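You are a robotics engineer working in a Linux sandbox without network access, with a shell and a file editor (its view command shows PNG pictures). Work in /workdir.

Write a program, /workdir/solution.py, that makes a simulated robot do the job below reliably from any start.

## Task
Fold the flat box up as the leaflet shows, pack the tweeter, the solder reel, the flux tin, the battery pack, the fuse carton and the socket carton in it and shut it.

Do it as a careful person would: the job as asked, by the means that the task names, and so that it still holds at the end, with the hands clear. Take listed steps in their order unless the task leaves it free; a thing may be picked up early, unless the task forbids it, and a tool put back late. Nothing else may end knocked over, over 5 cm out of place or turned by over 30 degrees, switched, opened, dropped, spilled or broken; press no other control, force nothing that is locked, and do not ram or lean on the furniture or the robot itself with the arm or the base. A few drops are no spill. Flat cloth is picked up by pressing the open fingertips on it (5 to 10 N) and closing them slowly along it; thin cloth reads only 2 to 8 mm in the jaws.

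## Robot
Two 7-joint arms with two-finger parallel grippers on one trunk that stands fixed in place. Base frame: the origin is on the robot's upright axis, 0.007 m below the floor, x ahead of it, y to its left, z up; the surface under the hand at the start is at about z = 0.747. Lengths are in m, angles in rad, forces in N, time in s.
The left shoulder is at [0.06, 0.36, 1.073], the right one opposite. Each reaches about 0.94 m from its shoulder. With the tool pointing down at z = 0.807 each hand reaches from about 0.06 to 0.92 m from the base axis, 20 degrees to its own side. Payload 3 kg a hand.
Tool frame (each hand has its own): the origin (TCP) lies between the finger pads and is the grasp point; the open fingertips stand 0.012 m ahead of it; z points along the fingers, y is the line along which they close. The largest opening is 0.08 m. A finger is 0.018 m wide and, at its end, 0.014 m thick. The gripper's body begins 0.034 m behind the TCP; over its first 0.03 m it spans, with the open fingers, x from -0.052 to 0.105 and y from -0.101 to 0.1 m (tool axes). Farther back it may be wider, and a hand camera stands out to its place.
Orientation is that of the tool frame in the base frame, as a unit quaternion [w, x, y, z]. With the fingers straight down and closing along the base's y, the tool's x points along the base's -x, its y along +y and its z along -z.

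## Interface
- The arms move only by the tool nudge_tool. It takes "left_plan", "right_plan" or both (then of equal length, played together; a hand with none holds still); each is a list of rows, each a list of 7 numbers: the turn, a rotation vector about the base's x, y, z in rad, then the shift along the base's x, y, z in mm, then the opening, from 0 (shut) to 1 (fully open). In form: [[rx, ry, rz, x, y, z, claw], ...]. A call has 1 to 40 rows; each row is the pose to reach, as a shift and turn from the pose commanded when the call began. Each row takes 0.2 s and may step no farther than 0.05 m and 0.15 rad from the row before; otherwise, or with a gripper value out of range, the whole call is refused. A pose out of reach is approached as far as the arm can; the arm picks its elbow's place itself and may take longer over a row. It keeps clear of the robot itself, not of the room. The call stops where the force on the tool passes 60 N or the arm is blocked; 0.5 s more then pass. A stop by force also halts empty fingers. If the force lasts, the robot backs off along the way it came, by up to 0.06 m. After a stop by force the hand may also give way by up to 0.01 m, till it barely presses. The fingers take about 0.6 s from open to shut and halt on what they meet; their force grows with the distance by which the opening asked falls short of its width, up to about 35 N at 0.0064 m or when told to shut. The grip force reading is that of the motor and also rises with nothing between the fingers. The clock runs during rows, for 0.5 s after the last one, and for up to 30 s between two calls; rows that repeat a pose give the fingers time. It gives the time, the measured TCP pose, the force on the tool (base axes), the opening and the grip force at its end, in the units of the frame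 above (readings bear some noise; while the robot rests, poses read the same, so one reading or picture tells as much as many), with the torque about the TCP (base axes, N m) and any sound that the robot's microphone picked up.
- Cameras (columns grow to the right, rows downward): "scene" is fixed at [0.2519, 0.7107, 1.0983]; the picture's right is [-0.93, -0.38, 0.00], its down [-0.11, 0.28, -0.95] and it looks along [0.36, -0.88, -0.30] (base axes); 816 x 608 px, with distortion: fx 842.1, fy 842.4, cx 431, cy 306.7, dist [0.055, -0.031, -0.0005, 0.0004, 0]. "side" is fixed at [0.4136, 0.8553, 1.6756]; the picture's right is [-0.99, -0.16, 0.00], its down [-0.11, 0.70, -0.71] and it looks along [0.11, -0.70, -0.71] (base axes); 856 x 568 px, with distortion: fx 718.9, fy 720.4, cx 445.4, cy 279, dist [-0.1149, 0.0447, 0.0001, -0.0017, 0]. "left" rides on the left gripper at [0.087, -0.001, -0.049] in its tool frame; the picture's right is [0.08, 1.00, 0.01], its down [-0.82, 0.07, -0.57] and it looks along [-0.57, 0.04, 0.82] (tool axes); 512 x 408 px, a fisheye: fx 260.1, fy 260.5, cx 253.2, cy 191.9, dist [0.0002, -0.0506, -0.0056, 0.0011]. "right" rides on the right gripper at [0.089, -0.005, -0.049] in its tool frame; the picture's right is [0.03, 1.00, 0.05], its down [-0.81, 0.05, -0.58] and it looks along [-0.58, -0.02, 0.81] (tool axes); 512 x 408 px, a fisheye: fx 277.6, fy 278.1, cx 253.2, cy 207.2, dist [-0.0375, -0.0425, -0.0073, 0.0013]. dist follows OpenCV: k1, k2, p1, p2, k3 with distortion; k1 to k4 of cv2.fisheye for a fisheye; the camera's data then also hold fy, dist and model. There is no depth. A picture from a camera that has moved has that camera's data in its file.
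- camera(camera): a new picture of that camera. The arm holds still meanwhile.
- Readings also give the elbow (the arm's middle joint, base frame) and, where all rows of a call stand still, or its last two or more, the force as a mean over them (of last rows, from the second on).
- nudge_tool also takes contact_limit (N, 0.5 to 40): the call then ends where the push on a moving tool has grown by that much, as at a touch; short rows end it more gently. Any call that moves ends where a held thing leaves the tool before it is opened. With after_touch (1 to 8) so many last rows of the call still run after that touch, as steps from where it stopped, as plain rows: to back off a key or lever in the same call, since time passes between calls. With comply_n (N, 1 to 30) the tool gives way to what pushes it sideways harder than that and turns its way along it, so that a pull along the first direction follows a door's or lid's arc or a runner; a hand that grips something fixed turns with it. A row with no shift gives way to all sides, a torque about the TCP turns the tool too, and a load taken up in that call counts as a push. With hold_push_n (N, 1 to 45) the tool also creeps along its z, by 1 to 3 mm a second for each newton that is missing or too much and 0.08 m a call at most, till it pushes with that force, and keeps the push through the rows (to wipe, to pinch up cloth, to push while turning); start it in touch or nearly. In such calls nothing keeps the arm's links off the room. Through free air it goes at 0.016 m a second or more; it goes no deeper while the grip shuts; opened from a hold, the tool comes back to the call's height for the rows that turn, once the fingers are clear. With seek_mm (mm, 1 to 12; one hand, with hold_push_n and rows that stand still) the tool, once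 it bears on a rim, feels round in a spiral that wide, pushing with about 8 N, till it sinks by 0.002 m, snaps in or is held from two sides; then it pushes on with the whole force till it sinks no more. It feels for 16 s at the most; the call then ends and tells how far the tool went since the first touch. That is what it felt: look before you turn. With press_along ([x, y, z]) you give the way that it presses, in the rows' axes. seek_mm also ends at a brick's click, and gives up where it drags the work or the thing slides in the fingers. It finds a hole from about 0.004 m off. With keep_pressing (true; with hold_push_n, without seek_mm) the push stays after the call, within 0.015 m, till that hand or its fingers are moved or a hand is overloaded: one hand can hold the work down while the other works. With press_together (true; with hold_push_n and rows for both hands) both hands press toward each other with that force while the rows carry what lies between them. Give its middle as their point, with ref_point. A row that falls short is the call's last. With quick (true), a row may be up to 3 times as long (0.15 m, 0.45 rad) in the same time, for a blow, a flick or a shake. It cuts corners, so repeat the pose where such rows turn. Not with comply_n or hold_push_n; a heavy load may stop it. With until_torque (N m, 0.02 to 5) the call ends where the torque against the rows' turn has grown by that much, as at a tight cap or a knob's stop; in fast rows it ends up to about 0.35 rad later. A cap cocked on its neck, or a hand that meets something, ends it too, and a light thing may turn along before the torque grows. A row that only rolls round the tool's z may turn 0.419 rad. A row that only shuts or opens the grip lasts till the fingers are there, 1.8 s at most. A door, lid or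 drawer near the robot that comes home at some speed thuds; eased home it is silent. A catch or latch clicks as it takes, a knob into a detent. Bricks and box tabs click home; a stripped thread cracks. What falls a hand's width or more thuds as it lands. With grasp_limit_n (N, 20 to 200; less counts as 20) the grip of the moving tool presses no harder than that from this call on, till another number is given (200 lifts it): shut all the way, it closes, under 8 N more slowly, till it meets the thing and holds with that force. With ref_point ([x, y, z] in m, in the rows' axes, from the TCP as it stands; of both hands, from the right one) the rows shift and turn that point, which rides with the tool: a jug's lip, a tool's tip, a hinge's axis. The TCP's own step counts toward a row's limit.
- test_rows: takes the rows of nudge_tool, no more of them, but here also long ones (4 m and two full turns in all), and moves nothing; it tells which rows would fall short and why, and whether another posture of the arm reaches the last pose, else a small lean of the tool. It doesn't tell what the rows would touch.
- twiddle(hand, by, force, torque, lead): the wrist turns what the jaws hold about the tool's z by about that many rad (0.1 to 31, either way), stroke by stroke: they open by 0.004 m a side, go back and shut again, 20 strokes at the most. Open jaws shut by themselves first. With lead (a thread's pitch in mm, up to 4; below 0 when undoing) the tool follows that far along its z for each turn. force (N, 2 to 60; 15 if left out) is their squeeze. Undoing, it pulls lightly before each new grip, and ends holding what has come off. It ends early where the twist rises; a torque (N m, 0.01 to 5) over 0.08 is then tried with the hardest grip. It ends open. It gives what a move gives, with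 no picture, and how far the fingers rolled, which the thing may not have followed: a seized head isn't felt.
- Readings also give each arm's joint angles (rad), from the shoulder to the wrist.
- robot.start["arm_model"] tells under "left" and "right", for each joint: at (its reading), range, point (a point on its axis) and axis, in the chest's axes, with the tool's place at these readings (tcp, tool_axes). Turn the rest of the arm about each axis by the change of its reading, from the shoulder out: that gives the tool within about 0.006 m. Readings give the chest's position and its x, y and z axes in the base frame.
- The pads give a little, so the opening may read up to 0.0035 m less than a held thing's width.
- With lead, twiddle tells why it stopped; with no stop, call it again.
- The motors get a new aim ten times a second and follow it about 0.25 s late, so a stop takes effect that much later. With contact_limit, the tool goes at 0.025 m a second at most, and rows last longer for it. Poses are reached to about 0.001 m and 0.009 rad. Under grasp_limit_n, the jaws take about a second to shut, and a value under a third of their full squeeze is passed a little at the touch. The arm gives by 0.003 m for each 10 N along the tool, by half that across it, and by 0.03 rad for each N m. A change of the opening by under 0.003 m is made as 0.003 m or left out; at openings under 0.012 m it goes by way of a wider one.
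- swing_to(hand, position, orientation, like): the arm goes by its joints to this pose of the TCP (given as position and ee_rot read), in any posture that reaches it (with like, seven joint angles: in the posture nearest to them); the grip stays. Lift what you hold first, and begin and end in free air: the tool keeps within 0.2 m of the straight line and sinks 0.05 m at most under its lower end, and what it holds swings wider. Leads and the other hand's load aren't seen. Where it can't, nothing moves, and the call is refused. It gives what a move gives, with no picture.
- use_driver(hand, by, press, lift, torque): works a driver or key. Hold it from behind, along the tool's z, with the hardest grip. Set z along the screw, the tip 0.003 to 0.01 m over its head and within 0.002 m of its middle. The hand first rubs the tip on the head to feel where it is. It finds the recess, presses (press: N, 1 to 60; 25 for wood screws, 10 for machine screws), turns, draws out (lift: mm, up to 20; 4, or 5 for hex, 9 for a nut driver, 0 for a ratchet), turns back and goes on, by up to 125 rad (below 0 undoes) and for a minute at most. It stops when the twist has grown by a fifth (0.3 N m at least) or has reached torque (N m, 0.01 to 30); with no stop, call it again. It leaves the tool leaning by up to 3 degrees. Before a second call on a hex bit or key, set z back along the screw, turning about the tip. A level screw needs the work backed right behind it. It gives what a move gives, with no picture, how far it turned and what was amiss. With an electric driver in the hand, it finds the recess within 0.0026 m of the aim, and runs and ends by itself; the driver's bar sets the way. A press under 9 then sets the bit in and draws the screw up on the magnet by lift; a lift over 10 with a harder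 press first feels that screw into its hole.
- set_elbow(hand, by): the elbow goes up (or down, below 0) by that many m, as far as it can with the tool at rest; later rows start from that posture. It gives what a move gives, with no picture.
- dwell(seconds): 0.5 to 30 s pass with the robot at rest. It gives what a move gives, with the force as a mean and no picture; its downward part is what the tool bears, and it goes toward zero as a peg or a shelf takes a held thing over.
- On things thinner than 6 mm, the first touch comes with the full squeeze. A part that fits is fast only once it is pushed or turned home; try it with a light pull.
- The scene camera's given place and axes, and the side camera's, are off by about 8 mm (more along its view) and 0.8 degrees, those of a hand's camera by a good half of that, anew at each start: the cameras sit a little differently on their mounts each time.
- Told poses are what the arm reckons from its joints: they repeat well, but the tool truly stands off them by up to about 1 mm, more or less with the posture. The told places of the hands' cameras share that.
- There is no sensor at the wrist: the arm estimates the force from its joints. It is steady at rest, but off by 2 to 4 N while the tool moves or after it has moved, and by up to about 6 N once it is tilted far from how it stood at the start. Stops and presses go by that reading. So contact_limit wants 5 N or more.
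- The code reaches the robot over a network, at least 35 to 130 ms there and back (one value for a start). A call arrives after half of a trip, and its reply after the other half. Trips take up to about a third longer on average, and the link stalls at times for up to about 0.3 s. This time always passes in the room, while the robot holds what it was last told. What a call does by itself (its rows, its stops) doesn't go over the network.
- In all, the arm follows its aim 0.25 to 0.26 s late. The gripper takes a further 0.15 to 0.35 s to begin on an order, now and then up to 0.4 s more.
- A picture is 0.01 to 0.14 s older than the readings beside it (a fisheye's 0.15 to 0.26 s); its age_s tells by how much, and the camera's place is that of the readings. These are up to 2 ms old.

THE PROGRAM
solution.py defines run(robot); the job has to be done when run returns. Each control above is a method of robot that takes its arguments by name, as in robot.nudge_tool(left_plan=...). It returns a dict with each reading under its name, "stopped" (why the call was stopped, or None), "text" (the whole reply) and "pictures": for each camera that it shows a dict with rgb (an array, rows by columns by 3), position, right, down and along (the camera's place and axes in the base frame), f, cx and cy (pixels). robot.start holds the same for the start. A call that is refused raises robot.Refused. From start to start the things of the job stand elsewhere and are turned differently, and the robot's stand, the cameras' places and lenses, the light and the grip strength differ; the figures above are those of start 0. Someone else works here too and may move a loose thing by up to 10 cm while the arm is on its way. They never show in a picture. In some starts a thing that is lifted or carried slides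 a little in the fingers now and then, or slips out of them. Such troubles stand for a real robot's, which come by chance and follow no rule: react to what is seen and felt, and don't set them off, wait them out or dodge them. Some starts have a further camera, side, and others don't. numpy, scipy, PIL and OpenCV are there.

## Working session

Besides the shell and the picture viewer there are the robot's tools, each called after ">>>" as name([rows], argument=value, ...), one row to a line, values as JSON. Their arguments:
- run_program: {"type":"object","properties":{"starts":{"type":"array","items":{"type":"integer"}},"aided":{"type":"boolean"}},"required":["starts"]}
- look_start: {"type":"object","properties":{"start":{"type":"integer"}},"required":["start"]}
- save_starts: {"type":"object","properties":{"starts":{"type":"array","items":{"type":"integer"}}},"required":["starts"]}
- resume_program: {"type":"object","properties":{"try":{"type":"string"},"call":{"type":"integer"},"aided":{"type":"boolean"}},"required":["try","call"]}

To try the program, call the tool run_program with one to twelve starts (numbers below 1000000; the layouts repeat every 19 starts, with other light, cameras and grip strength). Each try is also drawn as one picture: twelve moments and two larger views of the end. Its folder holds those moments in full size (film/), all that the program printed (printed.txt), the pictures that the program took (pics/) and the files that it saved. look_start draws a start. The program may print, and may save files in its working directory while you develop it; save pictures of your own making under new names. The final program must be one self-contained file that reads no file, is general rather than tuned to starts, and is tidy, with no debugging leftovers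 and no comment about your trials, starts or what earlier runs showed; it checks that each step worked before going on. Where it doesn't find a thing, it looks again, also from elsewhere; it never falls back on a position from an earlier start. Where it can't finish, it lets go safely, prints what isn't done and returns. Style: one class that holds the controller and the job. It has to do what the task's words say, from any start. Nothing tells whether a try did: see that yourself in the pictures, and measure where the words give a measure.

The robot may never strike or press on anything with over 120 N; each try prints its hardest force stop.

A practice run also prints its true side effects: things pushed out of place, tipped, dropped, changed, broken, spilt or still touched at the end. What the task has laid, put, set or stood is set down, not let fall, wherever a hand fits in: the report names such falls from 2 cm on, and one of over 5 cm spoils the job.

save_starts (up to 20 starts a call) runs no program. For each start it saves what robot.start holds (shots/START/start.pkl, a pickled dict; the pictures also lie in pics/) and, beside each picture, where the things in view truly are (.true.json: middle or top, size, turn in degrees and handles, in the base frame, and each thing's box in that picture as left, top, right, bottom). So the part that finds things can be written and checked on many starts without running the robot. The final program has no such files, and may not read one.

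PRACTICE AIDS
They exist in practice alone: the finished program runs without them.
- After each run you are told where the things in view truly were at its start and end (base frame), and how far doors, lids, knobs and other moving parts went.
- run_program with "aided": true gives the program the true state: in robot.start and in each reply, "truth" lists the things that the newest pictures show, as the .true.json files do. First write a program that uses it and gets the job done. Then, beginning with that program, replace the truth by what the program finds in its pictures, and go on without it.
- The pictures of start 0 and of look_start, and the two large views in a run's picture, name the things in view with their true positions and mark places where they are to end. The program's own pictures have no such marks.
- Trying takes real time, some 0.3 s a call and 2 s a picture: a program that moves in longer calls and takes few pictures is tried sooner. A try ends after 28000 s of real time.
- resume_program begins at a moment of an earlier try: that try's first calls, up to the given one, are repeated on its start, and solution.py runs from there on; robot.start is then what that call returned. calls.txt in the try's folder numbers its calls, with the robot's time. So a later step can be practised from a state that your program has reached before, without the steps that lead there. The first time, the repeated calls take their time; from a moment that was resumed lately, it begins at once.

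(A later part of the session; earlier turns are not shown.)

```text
truly, at the start (base frame, m): flat box middle [0.567, 0.058, 0.739], turned 137.0 degrees; tweeter middle [0.49, 0.313, 0.748], turned 67.0 degrees; flat box inside top [0.566, 0.057, 0.74], turned 137.0 degrees; solder reel middle [0.658, -0.327, 0.747], turned -33.0 degrees; flux tin middle [0.739, -0.335, 0.746], turned -22.0 degrees; battery pack middle [0.755, 0.306, 0.745], turned -126.0 degrees; fuse carton middle [0.659, 0.33, 0.746], turned 45.0 degrees; socket carton middle [0.495, -0.378, 0.748], turned 42.0 degrees; blue jack plug middle [0.565, 0.419, 0.744], turned 172.0 degrees; flat box right front ear middle [0.552, 0.217, 0.739], turned to -0.0 degrees (shut 90.0, open 0.0); flat box inner wall middle [0.673, 0.172, 0.739], turned to -0.0 degrees (shut 90.0, open 0.0); flat box wall top middle [0.656, 0.153, 0.739], turned to -0.0 degrees (shut 90.0, open 0.0); flat box front wall middle [0.638, 0.134, 0.739], turned to -0.0 degrees (shut 90.0, open 0.0); green jack plug middle [0.522, 0.509, 0.744], turned 177.0 degrees; flat box right side middle [0.48, 0.139, 0.739], turned to 0.0 degrees (shut 90.0, open 0.0); yellow jack plug middle [0.403, 0.431, 0.744], turned 157.0 degrees
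truly, at the end (base frame, m): flat box middle [0.508, 0.259, 0.739], turned -162.0 degrees; tweeter middle [0.521, 0.215, 0.751], turned 95.0 degrees; flat box inside top [0.508, 0.257, 0.74], turned -162.0 degrees; solder reel middle [0.561, 0.257, 0.75], turned -40.0 degrees; flux tin middle [0.45, 0.22, 0.749], turned 26.0 degrees; battery pack middle [0.501, 0.275, 0.748], turned -162.0 degrees; fuse carton middle [0.442, 0.256, 0.749], turned 20.0 degrees; socket carton middle [0.561, 0.314, 0.751], turned 21.0 degrees; flat box left lid wing middle [0.602, 0.269, 0.821], turned to 85.7 degrees (shut 90.0, open 0.0); flat box lid middle [0.518, 0.228, 0.832], turned to 61.0 degrees (shut 90.0, open 0.0); flat box lid flap middle [0.497, 0.294, 0.867], turned to 94.7 degrees (shut 90.0, open 0.0); flat box left side middle [0.6, 0.288, 0.761], turned to 88.9 degrees (shut 90.0, open 0.0); flat box left back ear middle [0.6, 0.205, 0.761], turned to 88.6 degrees (shut 90.0, open 0.0); flat box wall top middle [0.484, 0.334, 0.784], turned to 86.0 degrees (shut 90.0, open 0.0); yellow jack plug middle [0.403, 0.431, 0.744], turned 157.0 degrees; flat box back wall middle [0.534, 0.177, 0.761], turned to 78.6 degrees (shut 90.0, open 0.0)
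truly, parts that move: flat box right front ear turns from 90 (shut) to 0 (open) degrees: -0 at the start, -4.5 to 140.5 on the way, 89.6 at the end; flat box inner wall turns from 90 (shut) to 0 (open) degrees: -0 at the start, -0 to 109.4 on the way, 93.1 at the end; flat box wall top turns from 90 (shut) to 0 (open) degrees: -0 at the start, -0 to 98.4 on the way, 86 at the end; flat box front wall turns from 90 (shut) to 0 (open) degrees: -0 at the start, -0 to 93.7 on the way, 89.4 at the end; flat box right side turns from 90 (shut) to 0 (open) degrees: 0 at the start, 0 to 139.4 on the way, 88.9 at the end; flat box left lid wing turns from 90 (shut) to 0 (open) degrees: 0 at the start, 0 to 107.5 on the way, 85.7 at the end; flat box lid flap turns from 90 (shut) to 0 (open) degrees: 0 at the start, -0.5 to 160.8 on the way, 94.7 at the end; flat box lid turns from 90 (shut) to 0 (open) degrees: -0 at the start, -0 to 85.3 on the way, 61 at the end
[ 460.3 -556.2  737.4  185. ] [509.   30.  737.4 185. ]
Setback in moving the solder reel aside: the solder reel was missed
Setback in locking the front wall: stopped in row 3 (left hand): the force on the tool passed its limit at 66 N (the readings are from after the stop); the commanded pose is now the measured one
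Setback in folding the near back ear: it found no way there; nothing moved
Setback in shutting the lid: out of reach
shutting the lid

start 44: the program ran to its end; ended at 2303 s after 1327 calls; force stops 0; side effects: sp fuses was dropped, not set down; fuse carton was let fall 29 cm into its place; picture: runs/122_start44/film.png
truly, at the start (base frame, m): flat box middle [0.477, -0.091, 0.751], turned 160.0 degrees; tweeter middle [0.518, -0.49, 0.761], turned -19.0 degrees; flat box inside top [0.476, -0.092, 0.753], turned 160.0 degrees; solder reel middle [0.521, 0.14, 0.759], turned 51.0 degrees; flux tin middle [0.355, -0.452, 0.758], turned -35.0 degrees; battery pack middle [0.656, 0.144, 0.758], turned -45.0 degrees; fuse carton middle [0.471, 0.292, 0.759], turned -41.0 degrees; socket carton middle [0.631, -0.309, 0.76], turned 160.0 degrees; flat box inner wall middle [0.53, 0.055, 0.751], turned to 0.0 degrees (shut 90.0, open 0.0); flat box wall top middle [0.522, 0.032, 0.751], turned to -0.0 degrees (shut 90.0, open 0.0); flat box left lid wing middle [0.508, -0.322, 0.751], turned to 0.0 degrees (shut 90.0, open 0.0); flat box front wall middle [0.513, 0.007, 0.751], turned to -0.0 degrees (shut 90.0, open 0.0); flat box right front ear middle [0.402, 0.051, 0.751], turned to -0.0 degrees (shut 90.0, open 0.0); flat box lid flap middle [0.374, -0.37, 0.751], turned to 0.0 degrees (shut 90.0, open 0.0); flat box lid middle [0.406, -0.281, 0.751], turned to -0.0 degrees (shut 90.0, open 0.0); flat box left back ear middle [0.552, -0.229, 0.751], turned to 0.0 degrees (shut 90.0, open 0.0)
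truly, at the end (base frame, m): flat box middle [0.477, -0.091, 0.751], turned 160.0 degrees; tweeter middle [0.518, -0.49, 0.761], turned -19.0 degrees; flat box inside top [0.476, -0.093, 0.753], turned 160.0 degrees; solder reel middle [0.547, 0.249, 0.759], turned 68.0 degrees; flux tin middle [0.56, -0.414, 0.758], turned -27.0 degrees; battery pack middle [0.656, 0.144, 0.758], turned -45.0 degrees; fuse carton middle [0.565, 0.281, 0.764], turned -39.0 degrees; socket carton middle [0.631, -0.309, 0.76], turned 160.0 degrees; flat box left back ear middle [0.552, -0.229, 0.751], turned to 0.0 degrees (shut 90.0, open 0.0); flat box left side middle [0.589, -0.132, 0.751], turned to 0.0 degrees (shut 90.0, open 0.0); flat box back wall middle [0.441, -0.189, 0.751], turned to -0.0 degrees (shut 90.0, open 0.0); flat box inner wall middle [0.531, 0.055, 0.751], turned to -0.0 degrees (shut 90.0, open 0.0); flat box wall top middle [0.522, 0.031, 0.751], turned to 0.0 degrees (shut 90.0, open 0.0); flat box left lid wing middle [0.508, -0.322, 0.751], turned to 0.0 degrees (shut 90.0, open 0.0); flat box lid middle [0.406, -0.282, 0.751], turned to 0.0 degrees (shut 90.0, open 0.0); flat box front wall middle [0.513, 0.007, 0.751], turned to -0.0 degrees (shut 90.0, open 0.0)
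truly, parts that move: flat box inner wall turns from 90 (shut) to 0 (open) degrees: 0 at the start, 0 to 0 on the way, -0 at the end; flat box wall top turns from 90 (shut) to 0 (open) degrees: -0 at the start, -0 to -0 on the way, 0 at the end; flat box left lid wing turns from 90 (shut) to 0 (open) degrees: 0 at the start, 0 to 0 on the way, 0 at the end; flat box front wall turns from 90 (shut) to 0 (open) degrees: -0 at the start, -0 to -0 on the way, -0 at the end; flat box right front ear turns from 90 (shut) to 0 (open) degrees: -0 at the start, -0 to -0 on the way, 0 at the end; flat box lid flap turns from 90 (shut) to 0 (open) degrees: 0 at the start, 0 to 0 on the way, 0 at the end; flat box lid turns from 90 (shut) to 0 (open) degrees: -0 at the start, -0 to -0 on the way, 0 at the end; flat box left back ear turns from 90 (shut) to 0 (open) degrees: 0 at the start, 0 to 0 on the way, 0 at the end
[ 286.4 -583.6  749.6  176. ] [429.3  30.  749.6 176. ]
Setback in moving the fuse carton aside: the carton was missed
Setback in moving the fuse carton aside: stopped in row 4 (left hand): the held thing left the tool; the commanded pose is now the measured one
Setback in moving the fuse carton aside: the fuse carton was not found
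Setback in moving the fuse carton aside: the fuse carton was not found
Setback in moving the fuse carton aside: the fuse carton was not found
Setback in moving the fuse carton aside: the fuse carton was not found
Setback in moving the fuse carton aside: the fuse carton was not found
moving the fuse carton aside

start 39: the program ran to its end; ended at 4038 s after 1848 calls; force stops 0; side effects: none; picture: runs/122_start39/film.png
truly, at the start (base frame, m): flat box middle [0.558, 0.194, 0.75], turned 145.0 degrees; tweeter middle [0.531, -0.247, 0.758], turned -88.0 degrees; flat box inside top [0.557, 0.193, 0.751], turned 145.0 degrees; solder reel middle [0.562, 0.428, 0.758], turned -79.0 degrees; flux tin middle [0.453, -0.296, 0.757], turned -30.0 degrees; battery pack middle [0.378, 0.327, 0.756], turned 62.0 degrees; fuse carton middle [0.639, 0.432, 0.758], turned -68.0 degrees; socket carton middle [0.649, -0.369, 0.758], turned 143.0 degrees; flat box right front ear middle [0.521, 0.35, 0.75], turned to -0.0 degrees (shut 90.0, open 0.0); flat box right side middle [0.46, 0.262, 0.75], turned to 0.0 degrees (shut 90.0, open 0.0); flat box front wall middle [0.617, 0.28, 0.75], turned to -0.0 degrees (shut 90.0, open 0.0); flat box wall top middle [0.632, 0.301, 0.75], turned to -0.0 degrees (shut 90.0, open 0.0); flat box inner wall middle [0.646, 0.322, 0.75], turned to 0.0 degrees (shut 90.0, open 0.0); flat box right back ear middle [0.401, 0.177, 0.75], turned to 0.0 degrees (shut 90.0, open 0.0); flat box back wall middle [0.498, 0.109, 0.75], turned to -0.0 degrees (shut 90.0, open 0.0); flat box left front ear middle [0.716, 0.214, 0.75], turned to -0.0 degrees (shut 90.0, open 0.0)
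truly, at the end (base frame, m): flat box middle [0.534, 0.024, 0.75], turned -177.0 degrees; tweeter middle [0.538, -0.018, 0.761], turned -101.0 degrees; flat box inside top [0.534, 0.023, 0.751], turned -177.0 degrees; solder reel middle [0.586, -0.016, 0.761], turned -120.0 degrees; flux tin middle [0.488, -0.019, 0.76], turned -31.0 degrees; battery pack middle [0.534, 0.045, 0.759], turned 3.0 degrees; fuse carton middle [0.476, 0.043, 0.761], turned -177.0 degrees; socket carton middle [0.598, 0.036, 0.761], turned -177.0 degrees; flat box left side middle [0.631, 0.029, 0.772], turned to 89.2 degrees (shut 90.0, open 0.0); flat box left front ear middle [0.598, 0.106, 0.773], turned to 89.6 degrees (shut 90.0, open 0.0); flat box wall top middle [0.53, 0.103, 0.795], turned to 89.2 degrees (shut 90.0, open 0.0); flat box left back ear middle [0.609, -0.05, 0.772], turned to 91.3 degrees (shut 90.0, open 0.0); flat box inner wall middle [0.53, 0.099, 0.773], turned to 89.8 degrees (shut 90.0, open 0.0); flat box front wall middle [0.53, 0.106, 0.772], turned to 89.3 degrees (shut 90.0, open 0.0); flat box back wall middle [0.539, -0.08, 0.751], turned to 2.8 degrees (shut 90.0, open 0.0); flat box right front ear middle [0.462, 0.099, 0.773], turned to 89.6 degrees (shut 90.0, open 0.0)
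truly, parts that move: flat box right front ear turns from 90 (shut) to 0 (open) degrees: -0 at the start, -9.7 to 141.7 on the way, 89.6 at the end; flat box right side turns from 90 (shut) to 0 (open) degrees: 0 at the start, 0 to 141.3 on the way, 89.2 at the end; flat box front wall turns from 90 (shut) to 0 (open) degrees: -0 at the start, -0 to 93.6 on the way, 89.3 at the end; flat box wall top turns from 90 (shut) to 0 (open) degrees: -0 at the start, -0 to 98.1 on the way, 89.2 at the end; flat box inner wall turns from 90 (shut) to 0 (open) degrees: 0 at the start, 0 to 109.6 on the way, 89.8 at the end; flat box right back ear turns from 90 (shut) to 0 (open) degrees: 0 at the start, -10 to 158.7 on the way, 91.9 at the end; flat box back wall turns from 90 (shut) to 0 (open) degrees: -0 at the start, -0.1 to 5.4 on the way, 2.8 at the end; flat box left front ear turns from 90 (shut) to 0 (open) degrees: -0 at the start, -13.8 to 140.4 on the way, 89.6 at the end
[ 411.5 -494.3  748.4  186. ] [519.6   0.  748.4 186. ]
Carrying the socket carton: stopped in row 6 (right hand): the force on the tool changed by as much as was asked; the commanded pose now lies on the row's line, as far along as the tool got
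Carrying the socket carton: stopped in row 6 (right hand): the force on the tool changed by as much as was asked; the commanded pose now lies on the row's line, as far along as the tool got
Carrying the socket carton: stopped in row 6 (right hand): the force on the tool changed by as much as was asked; the commanded pose now lies on the row's line, as far along as the tool got
Carrying the socket carton: stopped in row 6 (right hand): the force on the tool changed by as much as was asked; the commanded pose now lies on the row's line, as far along as the tool got
Carrying the socket carton: stopped in row 6 (right hand): the force on the tool changed by as much as was asked; the commanded pose now lies on the row's line, as far along as the tool got
packing the socket carton

start 40: the program ran to its end; ended at 1831 s after 917 calls; force stops 0; side effects: none; picture: runs/122_start40/film.png
truly, at the start (base frame, m): flat box middle [0.519, -0.024, 0.74], turned -169.0 degrees; tweeter middle [0.42, 0.284, 0.749], turned -144.0 degrees; flat box inside top [0.519, -0.026, 0.741], turned -169.0 degrees; solder reel middle [0.726, 0.275, 0.748], turned -28.0 degrees; flux tin middle [0.607, 0.236, 0.747], turned -136.0 degrees; battery pack middle [0.564, -0.469, 0.746], turned -157.0 degrees; fuse carton middle [0.742, -0.352, 0.747], turned 104.0 degrees; socket carton middle [0.7, -0.452, 0.748], turned 146.0 degrees; flat box left front ear middle [0.616, 0.103, 0.74], turned to -0.0 degrees (shut 90.0, open 0.0); flat box lid flap middle [0.574, -0.317, 0.74], turned to 0.0 degrees (shut 90.0, open 0.0); flat box wall top middle [0.495, 0.104, 0.74], turned to -0.0 degrees (shut 90.0, open 0.0); flat box front wall middle [0.5, 0.079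, 0.74], turned to -0.0 degrees (shut 90.0, open 0.0); flat box inner wall middle [0.49, 0.129, 0.74], turned to 0.0 degrees (shut 90.0, open 0.0); flat box left side middle [0.636, -0.002, 0.74], turned to 0.0 degrees (shut 90.0, open 0.0); flat box lid middle [0.557, -0.224, 0.74], turned to 0.0 degrees (shut 90.0, open 0.0); flat box right lid wing middle [0.45, -0.247, 0.74], turned to 0.0 degrees (shut 90.0, open 0.0)
truly, at the end (base frame, m): flat box middle [0.562, 0.024, 0.74], turned -171.0 degrees; tweeter middle [0.568, -0.018, 0.752], turned -125.0 degrees; flat box inside top [0.562, 0.023, 0.741], turned -171.0 degrees; solder reel middle [0.616, -0.007, 0.751], turned -51.0 degrees; flux tin middle [0.518, -0.024, 0.75], turned -81.0 degrees; battery pack middle [0.558, 0.045, 0.749], turned -171.0 degrees; fuse carton middle [0.5, 0.036, 0.75], turned -171.0 degrees; socket carton middle [0.616, 0.055, 0.751], turned -172.0 degrees; flat box lid middle [0.562, 0.02, 0.783], turned to 90.4 degrees (shut 90.0, open 0.0); flat box wall top middle [0.55, 0.102, 0.785], turned to 88.8 degrees (shut 90.0, open 0.0); flat box lid flap middle [0.551, 0.094, 0.764], turned to 94.2 degrees (shut 90.0, open 0.0); flat box inner wall middle [0.55, 0.098, 0.763], turned to 90.3 degrees (shut 90.0, open 0.0); flat box front wall middle [0.549, 0.105, 0.762], turned to 89.3 degrees (shut 90.0, open 0.0); flat box right lid wing middle [0.47, 0.008, 0.766], turned to 87.5 degrees (shut 90.0, open 0.0); flat box left lid wing middle [0.654, 0.037, 0.766], turned to 87.5 degrees (shut 90.0, open 0.0); flat box right front ear middle [0.482, 0.091, 0.762], turned to 89.6 degrees (shut 90.0, open 0.0)
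truly, parts that move: flat box left front ear turns from 90 (shut) to 0 (open) degrees: -0 at the start, -16.5 to 138 on the way, 89.6 at the end; flat box lid flap turns from 90 (shut) to 0 (open) degrees: 0 at the start, 0 to 160.1 on the way, 94.2 at the end; flat box wall top turns from 90 (shut) to 0 (open) degrees: -0 at the start, -0 to 98.9 on the way, 88.8 at the end; flat box front wall turns from 90 (shut) to 0 (open) degrees: -0 at the start, -0 to 93.6 on the way, 89.3 at the end; flat box inner wall turns from 90 (shut) to 0 (open) degrees: 0 at the start, 0 to 108.2 on the way, 90.3 at the end; flat box left side turns from 90 (shut) to 0 (open) degrees: 0 at the start, 0 to 143.7 on the way, 89.4 at the end; flat box lid turns from 90 (shut) to 0 (open) degrees: 0 at the start, 0 to 90.4 on the way, 90.4 at the end; flat box right lid wing turns from 90 (shut) to 0 (open) degrees: 0 at the start, 0 to 113.8 on the way, 87.5 at the end
[ 412.  -598.9  738.5  182. ] [502.   30.  738.5 182. ]

start 41: the program ran to its end; ended at 3076 s after 1517 calls; force stops 0; side effects: none; picture: runs/122_start41/film.png
truly, at the start (base frame, m): flat box middle [0.514, 0.082, 0.746], turned 175.0 degrees; tweeter middle [0.592, 0.393, 0.756], turned -35.0 degrees; flat box inside top [0.514, 0.08, 0.748], turned 175.0 degrees; solder reel middle [0.49, 0.442, 0.755], turned 116.0 degrees; flux tin middle [0.684, -0.208, 0.753], turned 71.0 degrees; battery pack middle [0.442, 0.356, 0.753], turned 163.0 degrees; fuse carton middle [0.537, -0.282, 0.754], turned 49.0 degrees; socket carton middle [0.517, -0.361, 0.755], turned 120.0 degrees; flat box left lid wing middle [0.605, -0.133, 0.746], turned to 0.0 degrees (shut 90.0, open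 0.0); flat box left back ear middle [0.624, -0.032, 0.746], turned to 0.0 degrees (shut 90.0, open 0.0); flat box lid middle [0.496, -0.121, 0.746], turned to 0.0 degrees (shut 90.0, open 0.0); flat box lid flap middle [0.488, -0.215, 0.746], turned to 0.0 degrees (shut 90.0, open 0.0); flat box back wall middle [0.505, -0.022, 0.746], turned to -0.0 degrees (shut 90.0, open 0.0); leaflet middle [0.857, -0.012, 0.878], turned -84.0 degrees; flat box left side middle [0.633, 0.071, 0.746], turned to 0.0 degrees (shut 90.0, open 0.0); flat box right lid wing middle [0.387, -0.114, 0.746], turned to 0.0 degrees (shut 90.0, open 0.0)
truly, at the end (base frame, m): flat box middle [0.538, 0.038, 0.746], turned -176.0 degrees; tweeter middle [0.54, -0.008, 0.759], turned -53.0 degrees; flat box inside top [0.538, 0.036, 0.748], turned -176.0 degrees; solder reel middle [0.588, -0.001, 0.758], turned 74.0 degrees; flux tin middle [0.489, -0.008, 0.756], turned 65.0 degrees; battery pack middle [0.537, 0.055, 0.756], turned -177.0 degrees; fuse carton middle [0.474, 0.059, 0.757], turned 2.0 degrees; socket carton middle [0.595, 0.063, 0.758], turned -177.0 degrees; flat box left side middle [0.634, 0.044, 0.769], turned to 88.9 degrees (shut 90.0, open 0.0); flat box left front ear middle [0.601, 0.12, 0.769], turned to 89.6 degrees (shut 90.0, open 0.0); flat box wall top middle [0.533, 0.116, 0.792], turned to 83.4 degrees (shut 90.0, open 0.0); flat box inner wall middle [0.533, 0.112, 0.77], turned to 95.6 degrees (shut 90.0, open 0.0); flat box front wall middle [0.533, 0.12, 0.769], turned to 89.4 degrees (shut 90.0, open 0.0); flat box left back ear middle [0.614, -0.035, 0.769], turned to 91.2 degrees (shut 90.0, open 0.0); flat box right front ear middle [0.465, 0.112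, 0.769], turned to 89.6 degrees (shut 90.0, open 0.0); flat box back wall middle [0.544, -0.066, 0.751], turned to 10.9 degrees (shut 90.0, open 0.0)
truly, parts that move: flat box left lid wing turns from 90 (shut) to 0 (open) degrees: 0 at the start, -10 to 103.9 on the way, 7.2 at the end; flat box left back ear turns from 90 (shut) to 0 (open) degrees: 0 at the start, -16.1 to 157.9 on the way, 91.2 at the end; flat box lid turns from 90 (shut) to 0 (open) degrees: 0 at the start, 0 to 95.1 on the way, 50.5 at the end; flat box lid flap turns from 90 (shut) to 0 (open) degrees: 0 at the start, 0 to 159.8 on the way, 94.4 at the end; flat box back wall turns from 90 (shut) to 0 (open) degrees: -0 at the start, -0.1 to 81.6 on the way, 10.9 at the end; flat box left side turns from 90 (shut) to 0 (open) degrees: 0 at the start, 0 to 143.5 on the way, 88.9 at the end; flat box right lid wing turns from 90 (shut) to 0 (open) degrees: 0 at the start, 0 to 113.6 on the way, 8 at the end; flat box inner wall turns from 90 (shut) to 0 (open) degrees: 0 at the start, 0 to 108.9 on the way, 95.6 at the end
[ 372.2 -529.1  745.1  184. ] [445.1  30.  745.1 184. ]
shutting the lid

start 47: the program ran to its end; ended at 2531 s after 1265 calls; force stops 0; side effects: none; picture: runs/122_start47/film.png
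truly, at the start (base frame, m): flat box middle [0.527, 0.016, 0.74], turned -160.0 degrees; tweeter middle [0.582, 0.394, 0.749], turned 91.0 degrees; flat box inside top [0.528, 0.015, 0.741], turned -160.0 degrees; solder reel middle [0.446, 0.218, 0.747], turned -84.0 degrees; flux tin middle [0.429, -0.255, 0.748], turned -14.0 degrees; battery pack middle [0.397, 0.442, 0.746], turned -158.0 degrees; fuse carton middle [0.635, -0.397, 0.747], turned -1.0 degrees; socket carton middle [0.514, -0.426, 0.747], turned 159.0 degrees; flat box lid flap middle [0.628, -0.264, 0.74], turned to 0.0 degrees (shut 90.0, open 0.0); flat box lid middle [0.596, -0.175, 0.74], turned to 0.0 degrees (shut 90.0, open 0.0); flat box left lid wing middle [0.7, -0.141, 0.74], turned to 0.0 degrees (shut 90.0, open 0.0); flat box right lid wing middle [0.494, -0.215, 0.74], turned to 0.0 degrees (shut 90.0, open 0.0); flat box back wall middle [0.562, -0.082, 0.74], turned to -0.0 degrees (shut 90.0, open 0.0); flat box inner wall middle [0.474, 0.163, 0.74], turned to 0.0 degrees (shut 90.0, open 0.0); flat box wall top middle [0.483, 0.139, 0.74], turned to -0.0 degrees (shut 90.0, open 0.0); flat box left back ear middle [0.674, -0.041, 0.74], turned to 0.0 degrees (shut 90.0, open 0.0)
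truly, at the end (base frame, m): flat box middle [0.532, 0.024, 0.74], turned -171.0 degrees; tweeter middle [0.538, -0.018, 0.752], turned 99.0 degrees; flat box inside top [0.532, 0.023, 0.741], turned -171.0 degrees; solder reel middle [0.586, -0.008, 0.75], turned -82.0 degrees; flux tin middle [0.487, -0.023, 0.751], turned 14.0 degrees; battery pack middle [0.528, 0.044, 0.749], turned -171.0 degrees; fuse carton middle [0.468, 0.036, 0.75], turned 9.0 degrees; socket carton middle [0.59, 0.056, 0.75], turned 9.0 degrees; flat box lid middle [0.533, 0.02, 0.784], turned to 89.9 degrees (shut 90.0, open 0.0); flat box wall top middle [0.52, 0.102, 0.785], turned to 85.1 degrees (shut 90.0, open 0.0); flat box lid flap middle [0.521, 0.094, 0.765], turned to 94.1 degrees (shut 90.0, open 0.0); flat box inner wall middle [0.52, 0.098, 0.763], turned to 93.9 degrees (shut 90.0, open 0.0); flat box front wall middle [0.519, 0.105, 0.762], turned to 89.4 degrees (shut 90.0, open 0.0); flat box left lid wing middle [0.624, 0.038, 0.767], turned to 87.4 degrees (shut 90.0, open 0.0); flat box right lid wing middle [0.441, 0.008, 0.767], turned to 87.5 degrees (shut 90.0, open 0.0); flat box left front ear middle [0.587, 0.113, 0.763], turned to 89.6 degrees (shut 90.0, open 0.0)
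truly, parts that move: flat box lid flap turns from 90 (shut) to 0 (open) degrees: 0 at the start, 0 to 159.8 on the way, 94.1 at the end; flat box lid turns from 90 (shut) to 0 (open) degrees: 0 at the start, -0.1 to 89.9 on the way, 89.9 at the end; flat box left lid wing turns from 90 (shut) to 0 (open) degrees: 0 at the start, 0 to 106.1 on the way, 87.4 at the end; flat box right lid wing turns from 90 (shut) to 0 (open) degrees: 0 at the start, 0 to 112.3 on the way, 87.5 at the end; flat box back wall turns from 90 (shut) to 0 (open) degrees: -0 at the start, -0.1 to 90.6 on the way, 90.6 at the end; flat box inner wall turns from 90 (shut) to 0 (open) degrees: 0 at the start, 0 to 109.4 on the way, 93.9 at the end; flat box wall top turns from 90 (shut) to 0 (open) degrees: -0 at the start, -0 to 98.4 on the way, 85.1 at the end; flat box left back ear turns from 90 (shut) to 0 (open) degrees: 0 at the start, -19.8 to 157.8 on the way, 91.6 at the end
[ 377.8 -536.   738.3  182. ] [458.   30.  738.3 182. ]

start 49: the program ran to its end; ended at 2356 s after 1121 calls; force stops 0; side effects: none; picture: runs/122_start49/film.png
truly, at the start (base frame, m): flat box middle [0.539, -0.021, 0.734], turned 167.0 degrees; tweeter middle [0.659, 0.204, 0.742], turned 11.0 degrees; flat box inside top [0.538, -0.023, 0.735], turned 167.0 degrees; solder reel middle [0.591, 0.192, 0.742], turned 102.0 degrees; flux tin middle [0.565, 0.262, 0.741], turned -35.0 degrees; battery pack middle [0.666, -0.238, 0.74], turned -119.0 degrees; fuse carton middle [0.346, -0.325, 0.741], turned -58.0 degrees; socket carton middle [0.595, -0.462, 0.742], turned -161.0 degrees; flat box right front ear middle [0.446, 0.109, 0.734], turned to -0.0 degrees (shut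 90.0, open 0.0); flat box inner wall middle [0.573, 0.131, 0.734], turned to 0.0 degrees (shut 90.0, open 0.0); flat box wall top middle [0.568, 0.106, 0.734], turned to -0.0 degrees (shut 90.0, open 0.0); flat box front wall middle [0.562, 0.081, 0.734], turned to -0.0 degrees (shut 90.0, open 0.0); flat box left lid wing middle [0.6, -0.246, 0.734], turned to 0.0 degrees (shut 90.0, open 0.0); flat box lid flap middle [0.473, -0.312, 0.734], turned to 0.0 degrees (shut 90.0, open 0.0); flat box right side middle [0.423, 0.005, 0.734], turned to 0.0 degrees (shut 90.0, open 0.0); flat box lid middle [0.494, -0.219, 0.734], turned to 0.0 degrees (shut 90.0, open 0.0)
truly, at the end (base frame, m): flat box middle [0.504, 0.021, 0.734], turned -175.0 degrees; tweeter middle [0.508, -0.021, 0.745], turned -6.0 degrees; flat box inside top [0.505, 0.02, 0.735], turned -175.0 degrees; solder reel middle [0.555, -0.014, 0.745], turned 95.0 degrees; flux tin middle [0.457, -0.024, 0.744], turned 15.0 degrees; battery pack middle [0.503, 0.042, 0.743], turned -174.0 degrees; fuse carton middle [0.444, 0.038, 0.744], turned 5.0 degrees; socket carton middle [0.561, 0.05, 0.745], turned -175.0 degrees; flat box lid middle [0.505, 0.017, 0.778], turned to 90.3 degrees (shut 90.0, open 0.0); flat box wall top middle [0.497, 0.099, 0.779], turned to 86.9 degrees (shut 90.0, open 0.0); flat box lid flap middle [0.498, 0.091, 0.758], turned to 94.2 degrees (shut 90.0, open 0.0); flat box inner wall middle [0.497, 0.096, 0.757], turned to 92.2 degrees (shut 90.0, open 0.0); flat box front wall middle [0.497, 0.103, 0.756], turned to 89.3 degrees (shut 90.0, open 0.0); flat box right lid wing middle [0.412, 0.011, 0.76], turned to 87.5 degrees (shut 90.0, open 0.0); flat box left lid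 wing middle [0.597, 0.028, 0.76], turned to 87.5 degrees (shut 90.0, open 0.0); flat box right front ear middle [0.429, 0.093, 0.757], turned to 89.6 degrees (shut 90.0, open 0.0)
truly, parts that move: flat box right front ear turns from 90 (shut) to 0 (open) degrees: -0 at the start, -11.8 to 139.4 on the way, 89.6 at the end; flat box inner wall turns from 90 (shut) to 0 (open) degrees: 0 at the start, 0 to 109.3 on the way, 92.2 at the end; flat box wall top turns from 90 (shut) to 0 (open) degrees: -0 at the start, -0 to 97.7 on the way, 86.9 at the end; flat box front wall turns from 90 (shut) to 0 (open) degrees: -0 at the start, -0 to 93.1 on the way, 89.3 at the end; flat box left lid wing turns from 90 (shut) to 0 (open) degrees: 0 at the start, 0 to 105.4 on the way, 87.5 at the end; flat box lid flap turns from 90 (shut) to 0 (open) degrees: 0 at the start, 0 to 160.3 on the way, 94.2 at the end; flat box right side turns from 90 (shut) to 0 (open) degrees: 0 at the start, 0 to 142.2 on the way, 89.1 at the end; flat box lid turns from 90 (shut) to 0 (open) degrees: 0 at the start, 0 to 90.3 on the way, 90.3 at the end
[ 274.7 -617.9  732.4  177. ] [420.6  30.  732.4 177. ]
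Carrying the tweeter: stopped in row 6 (left hand): the held thing left the tool; the commanded pose is now the measured one
```

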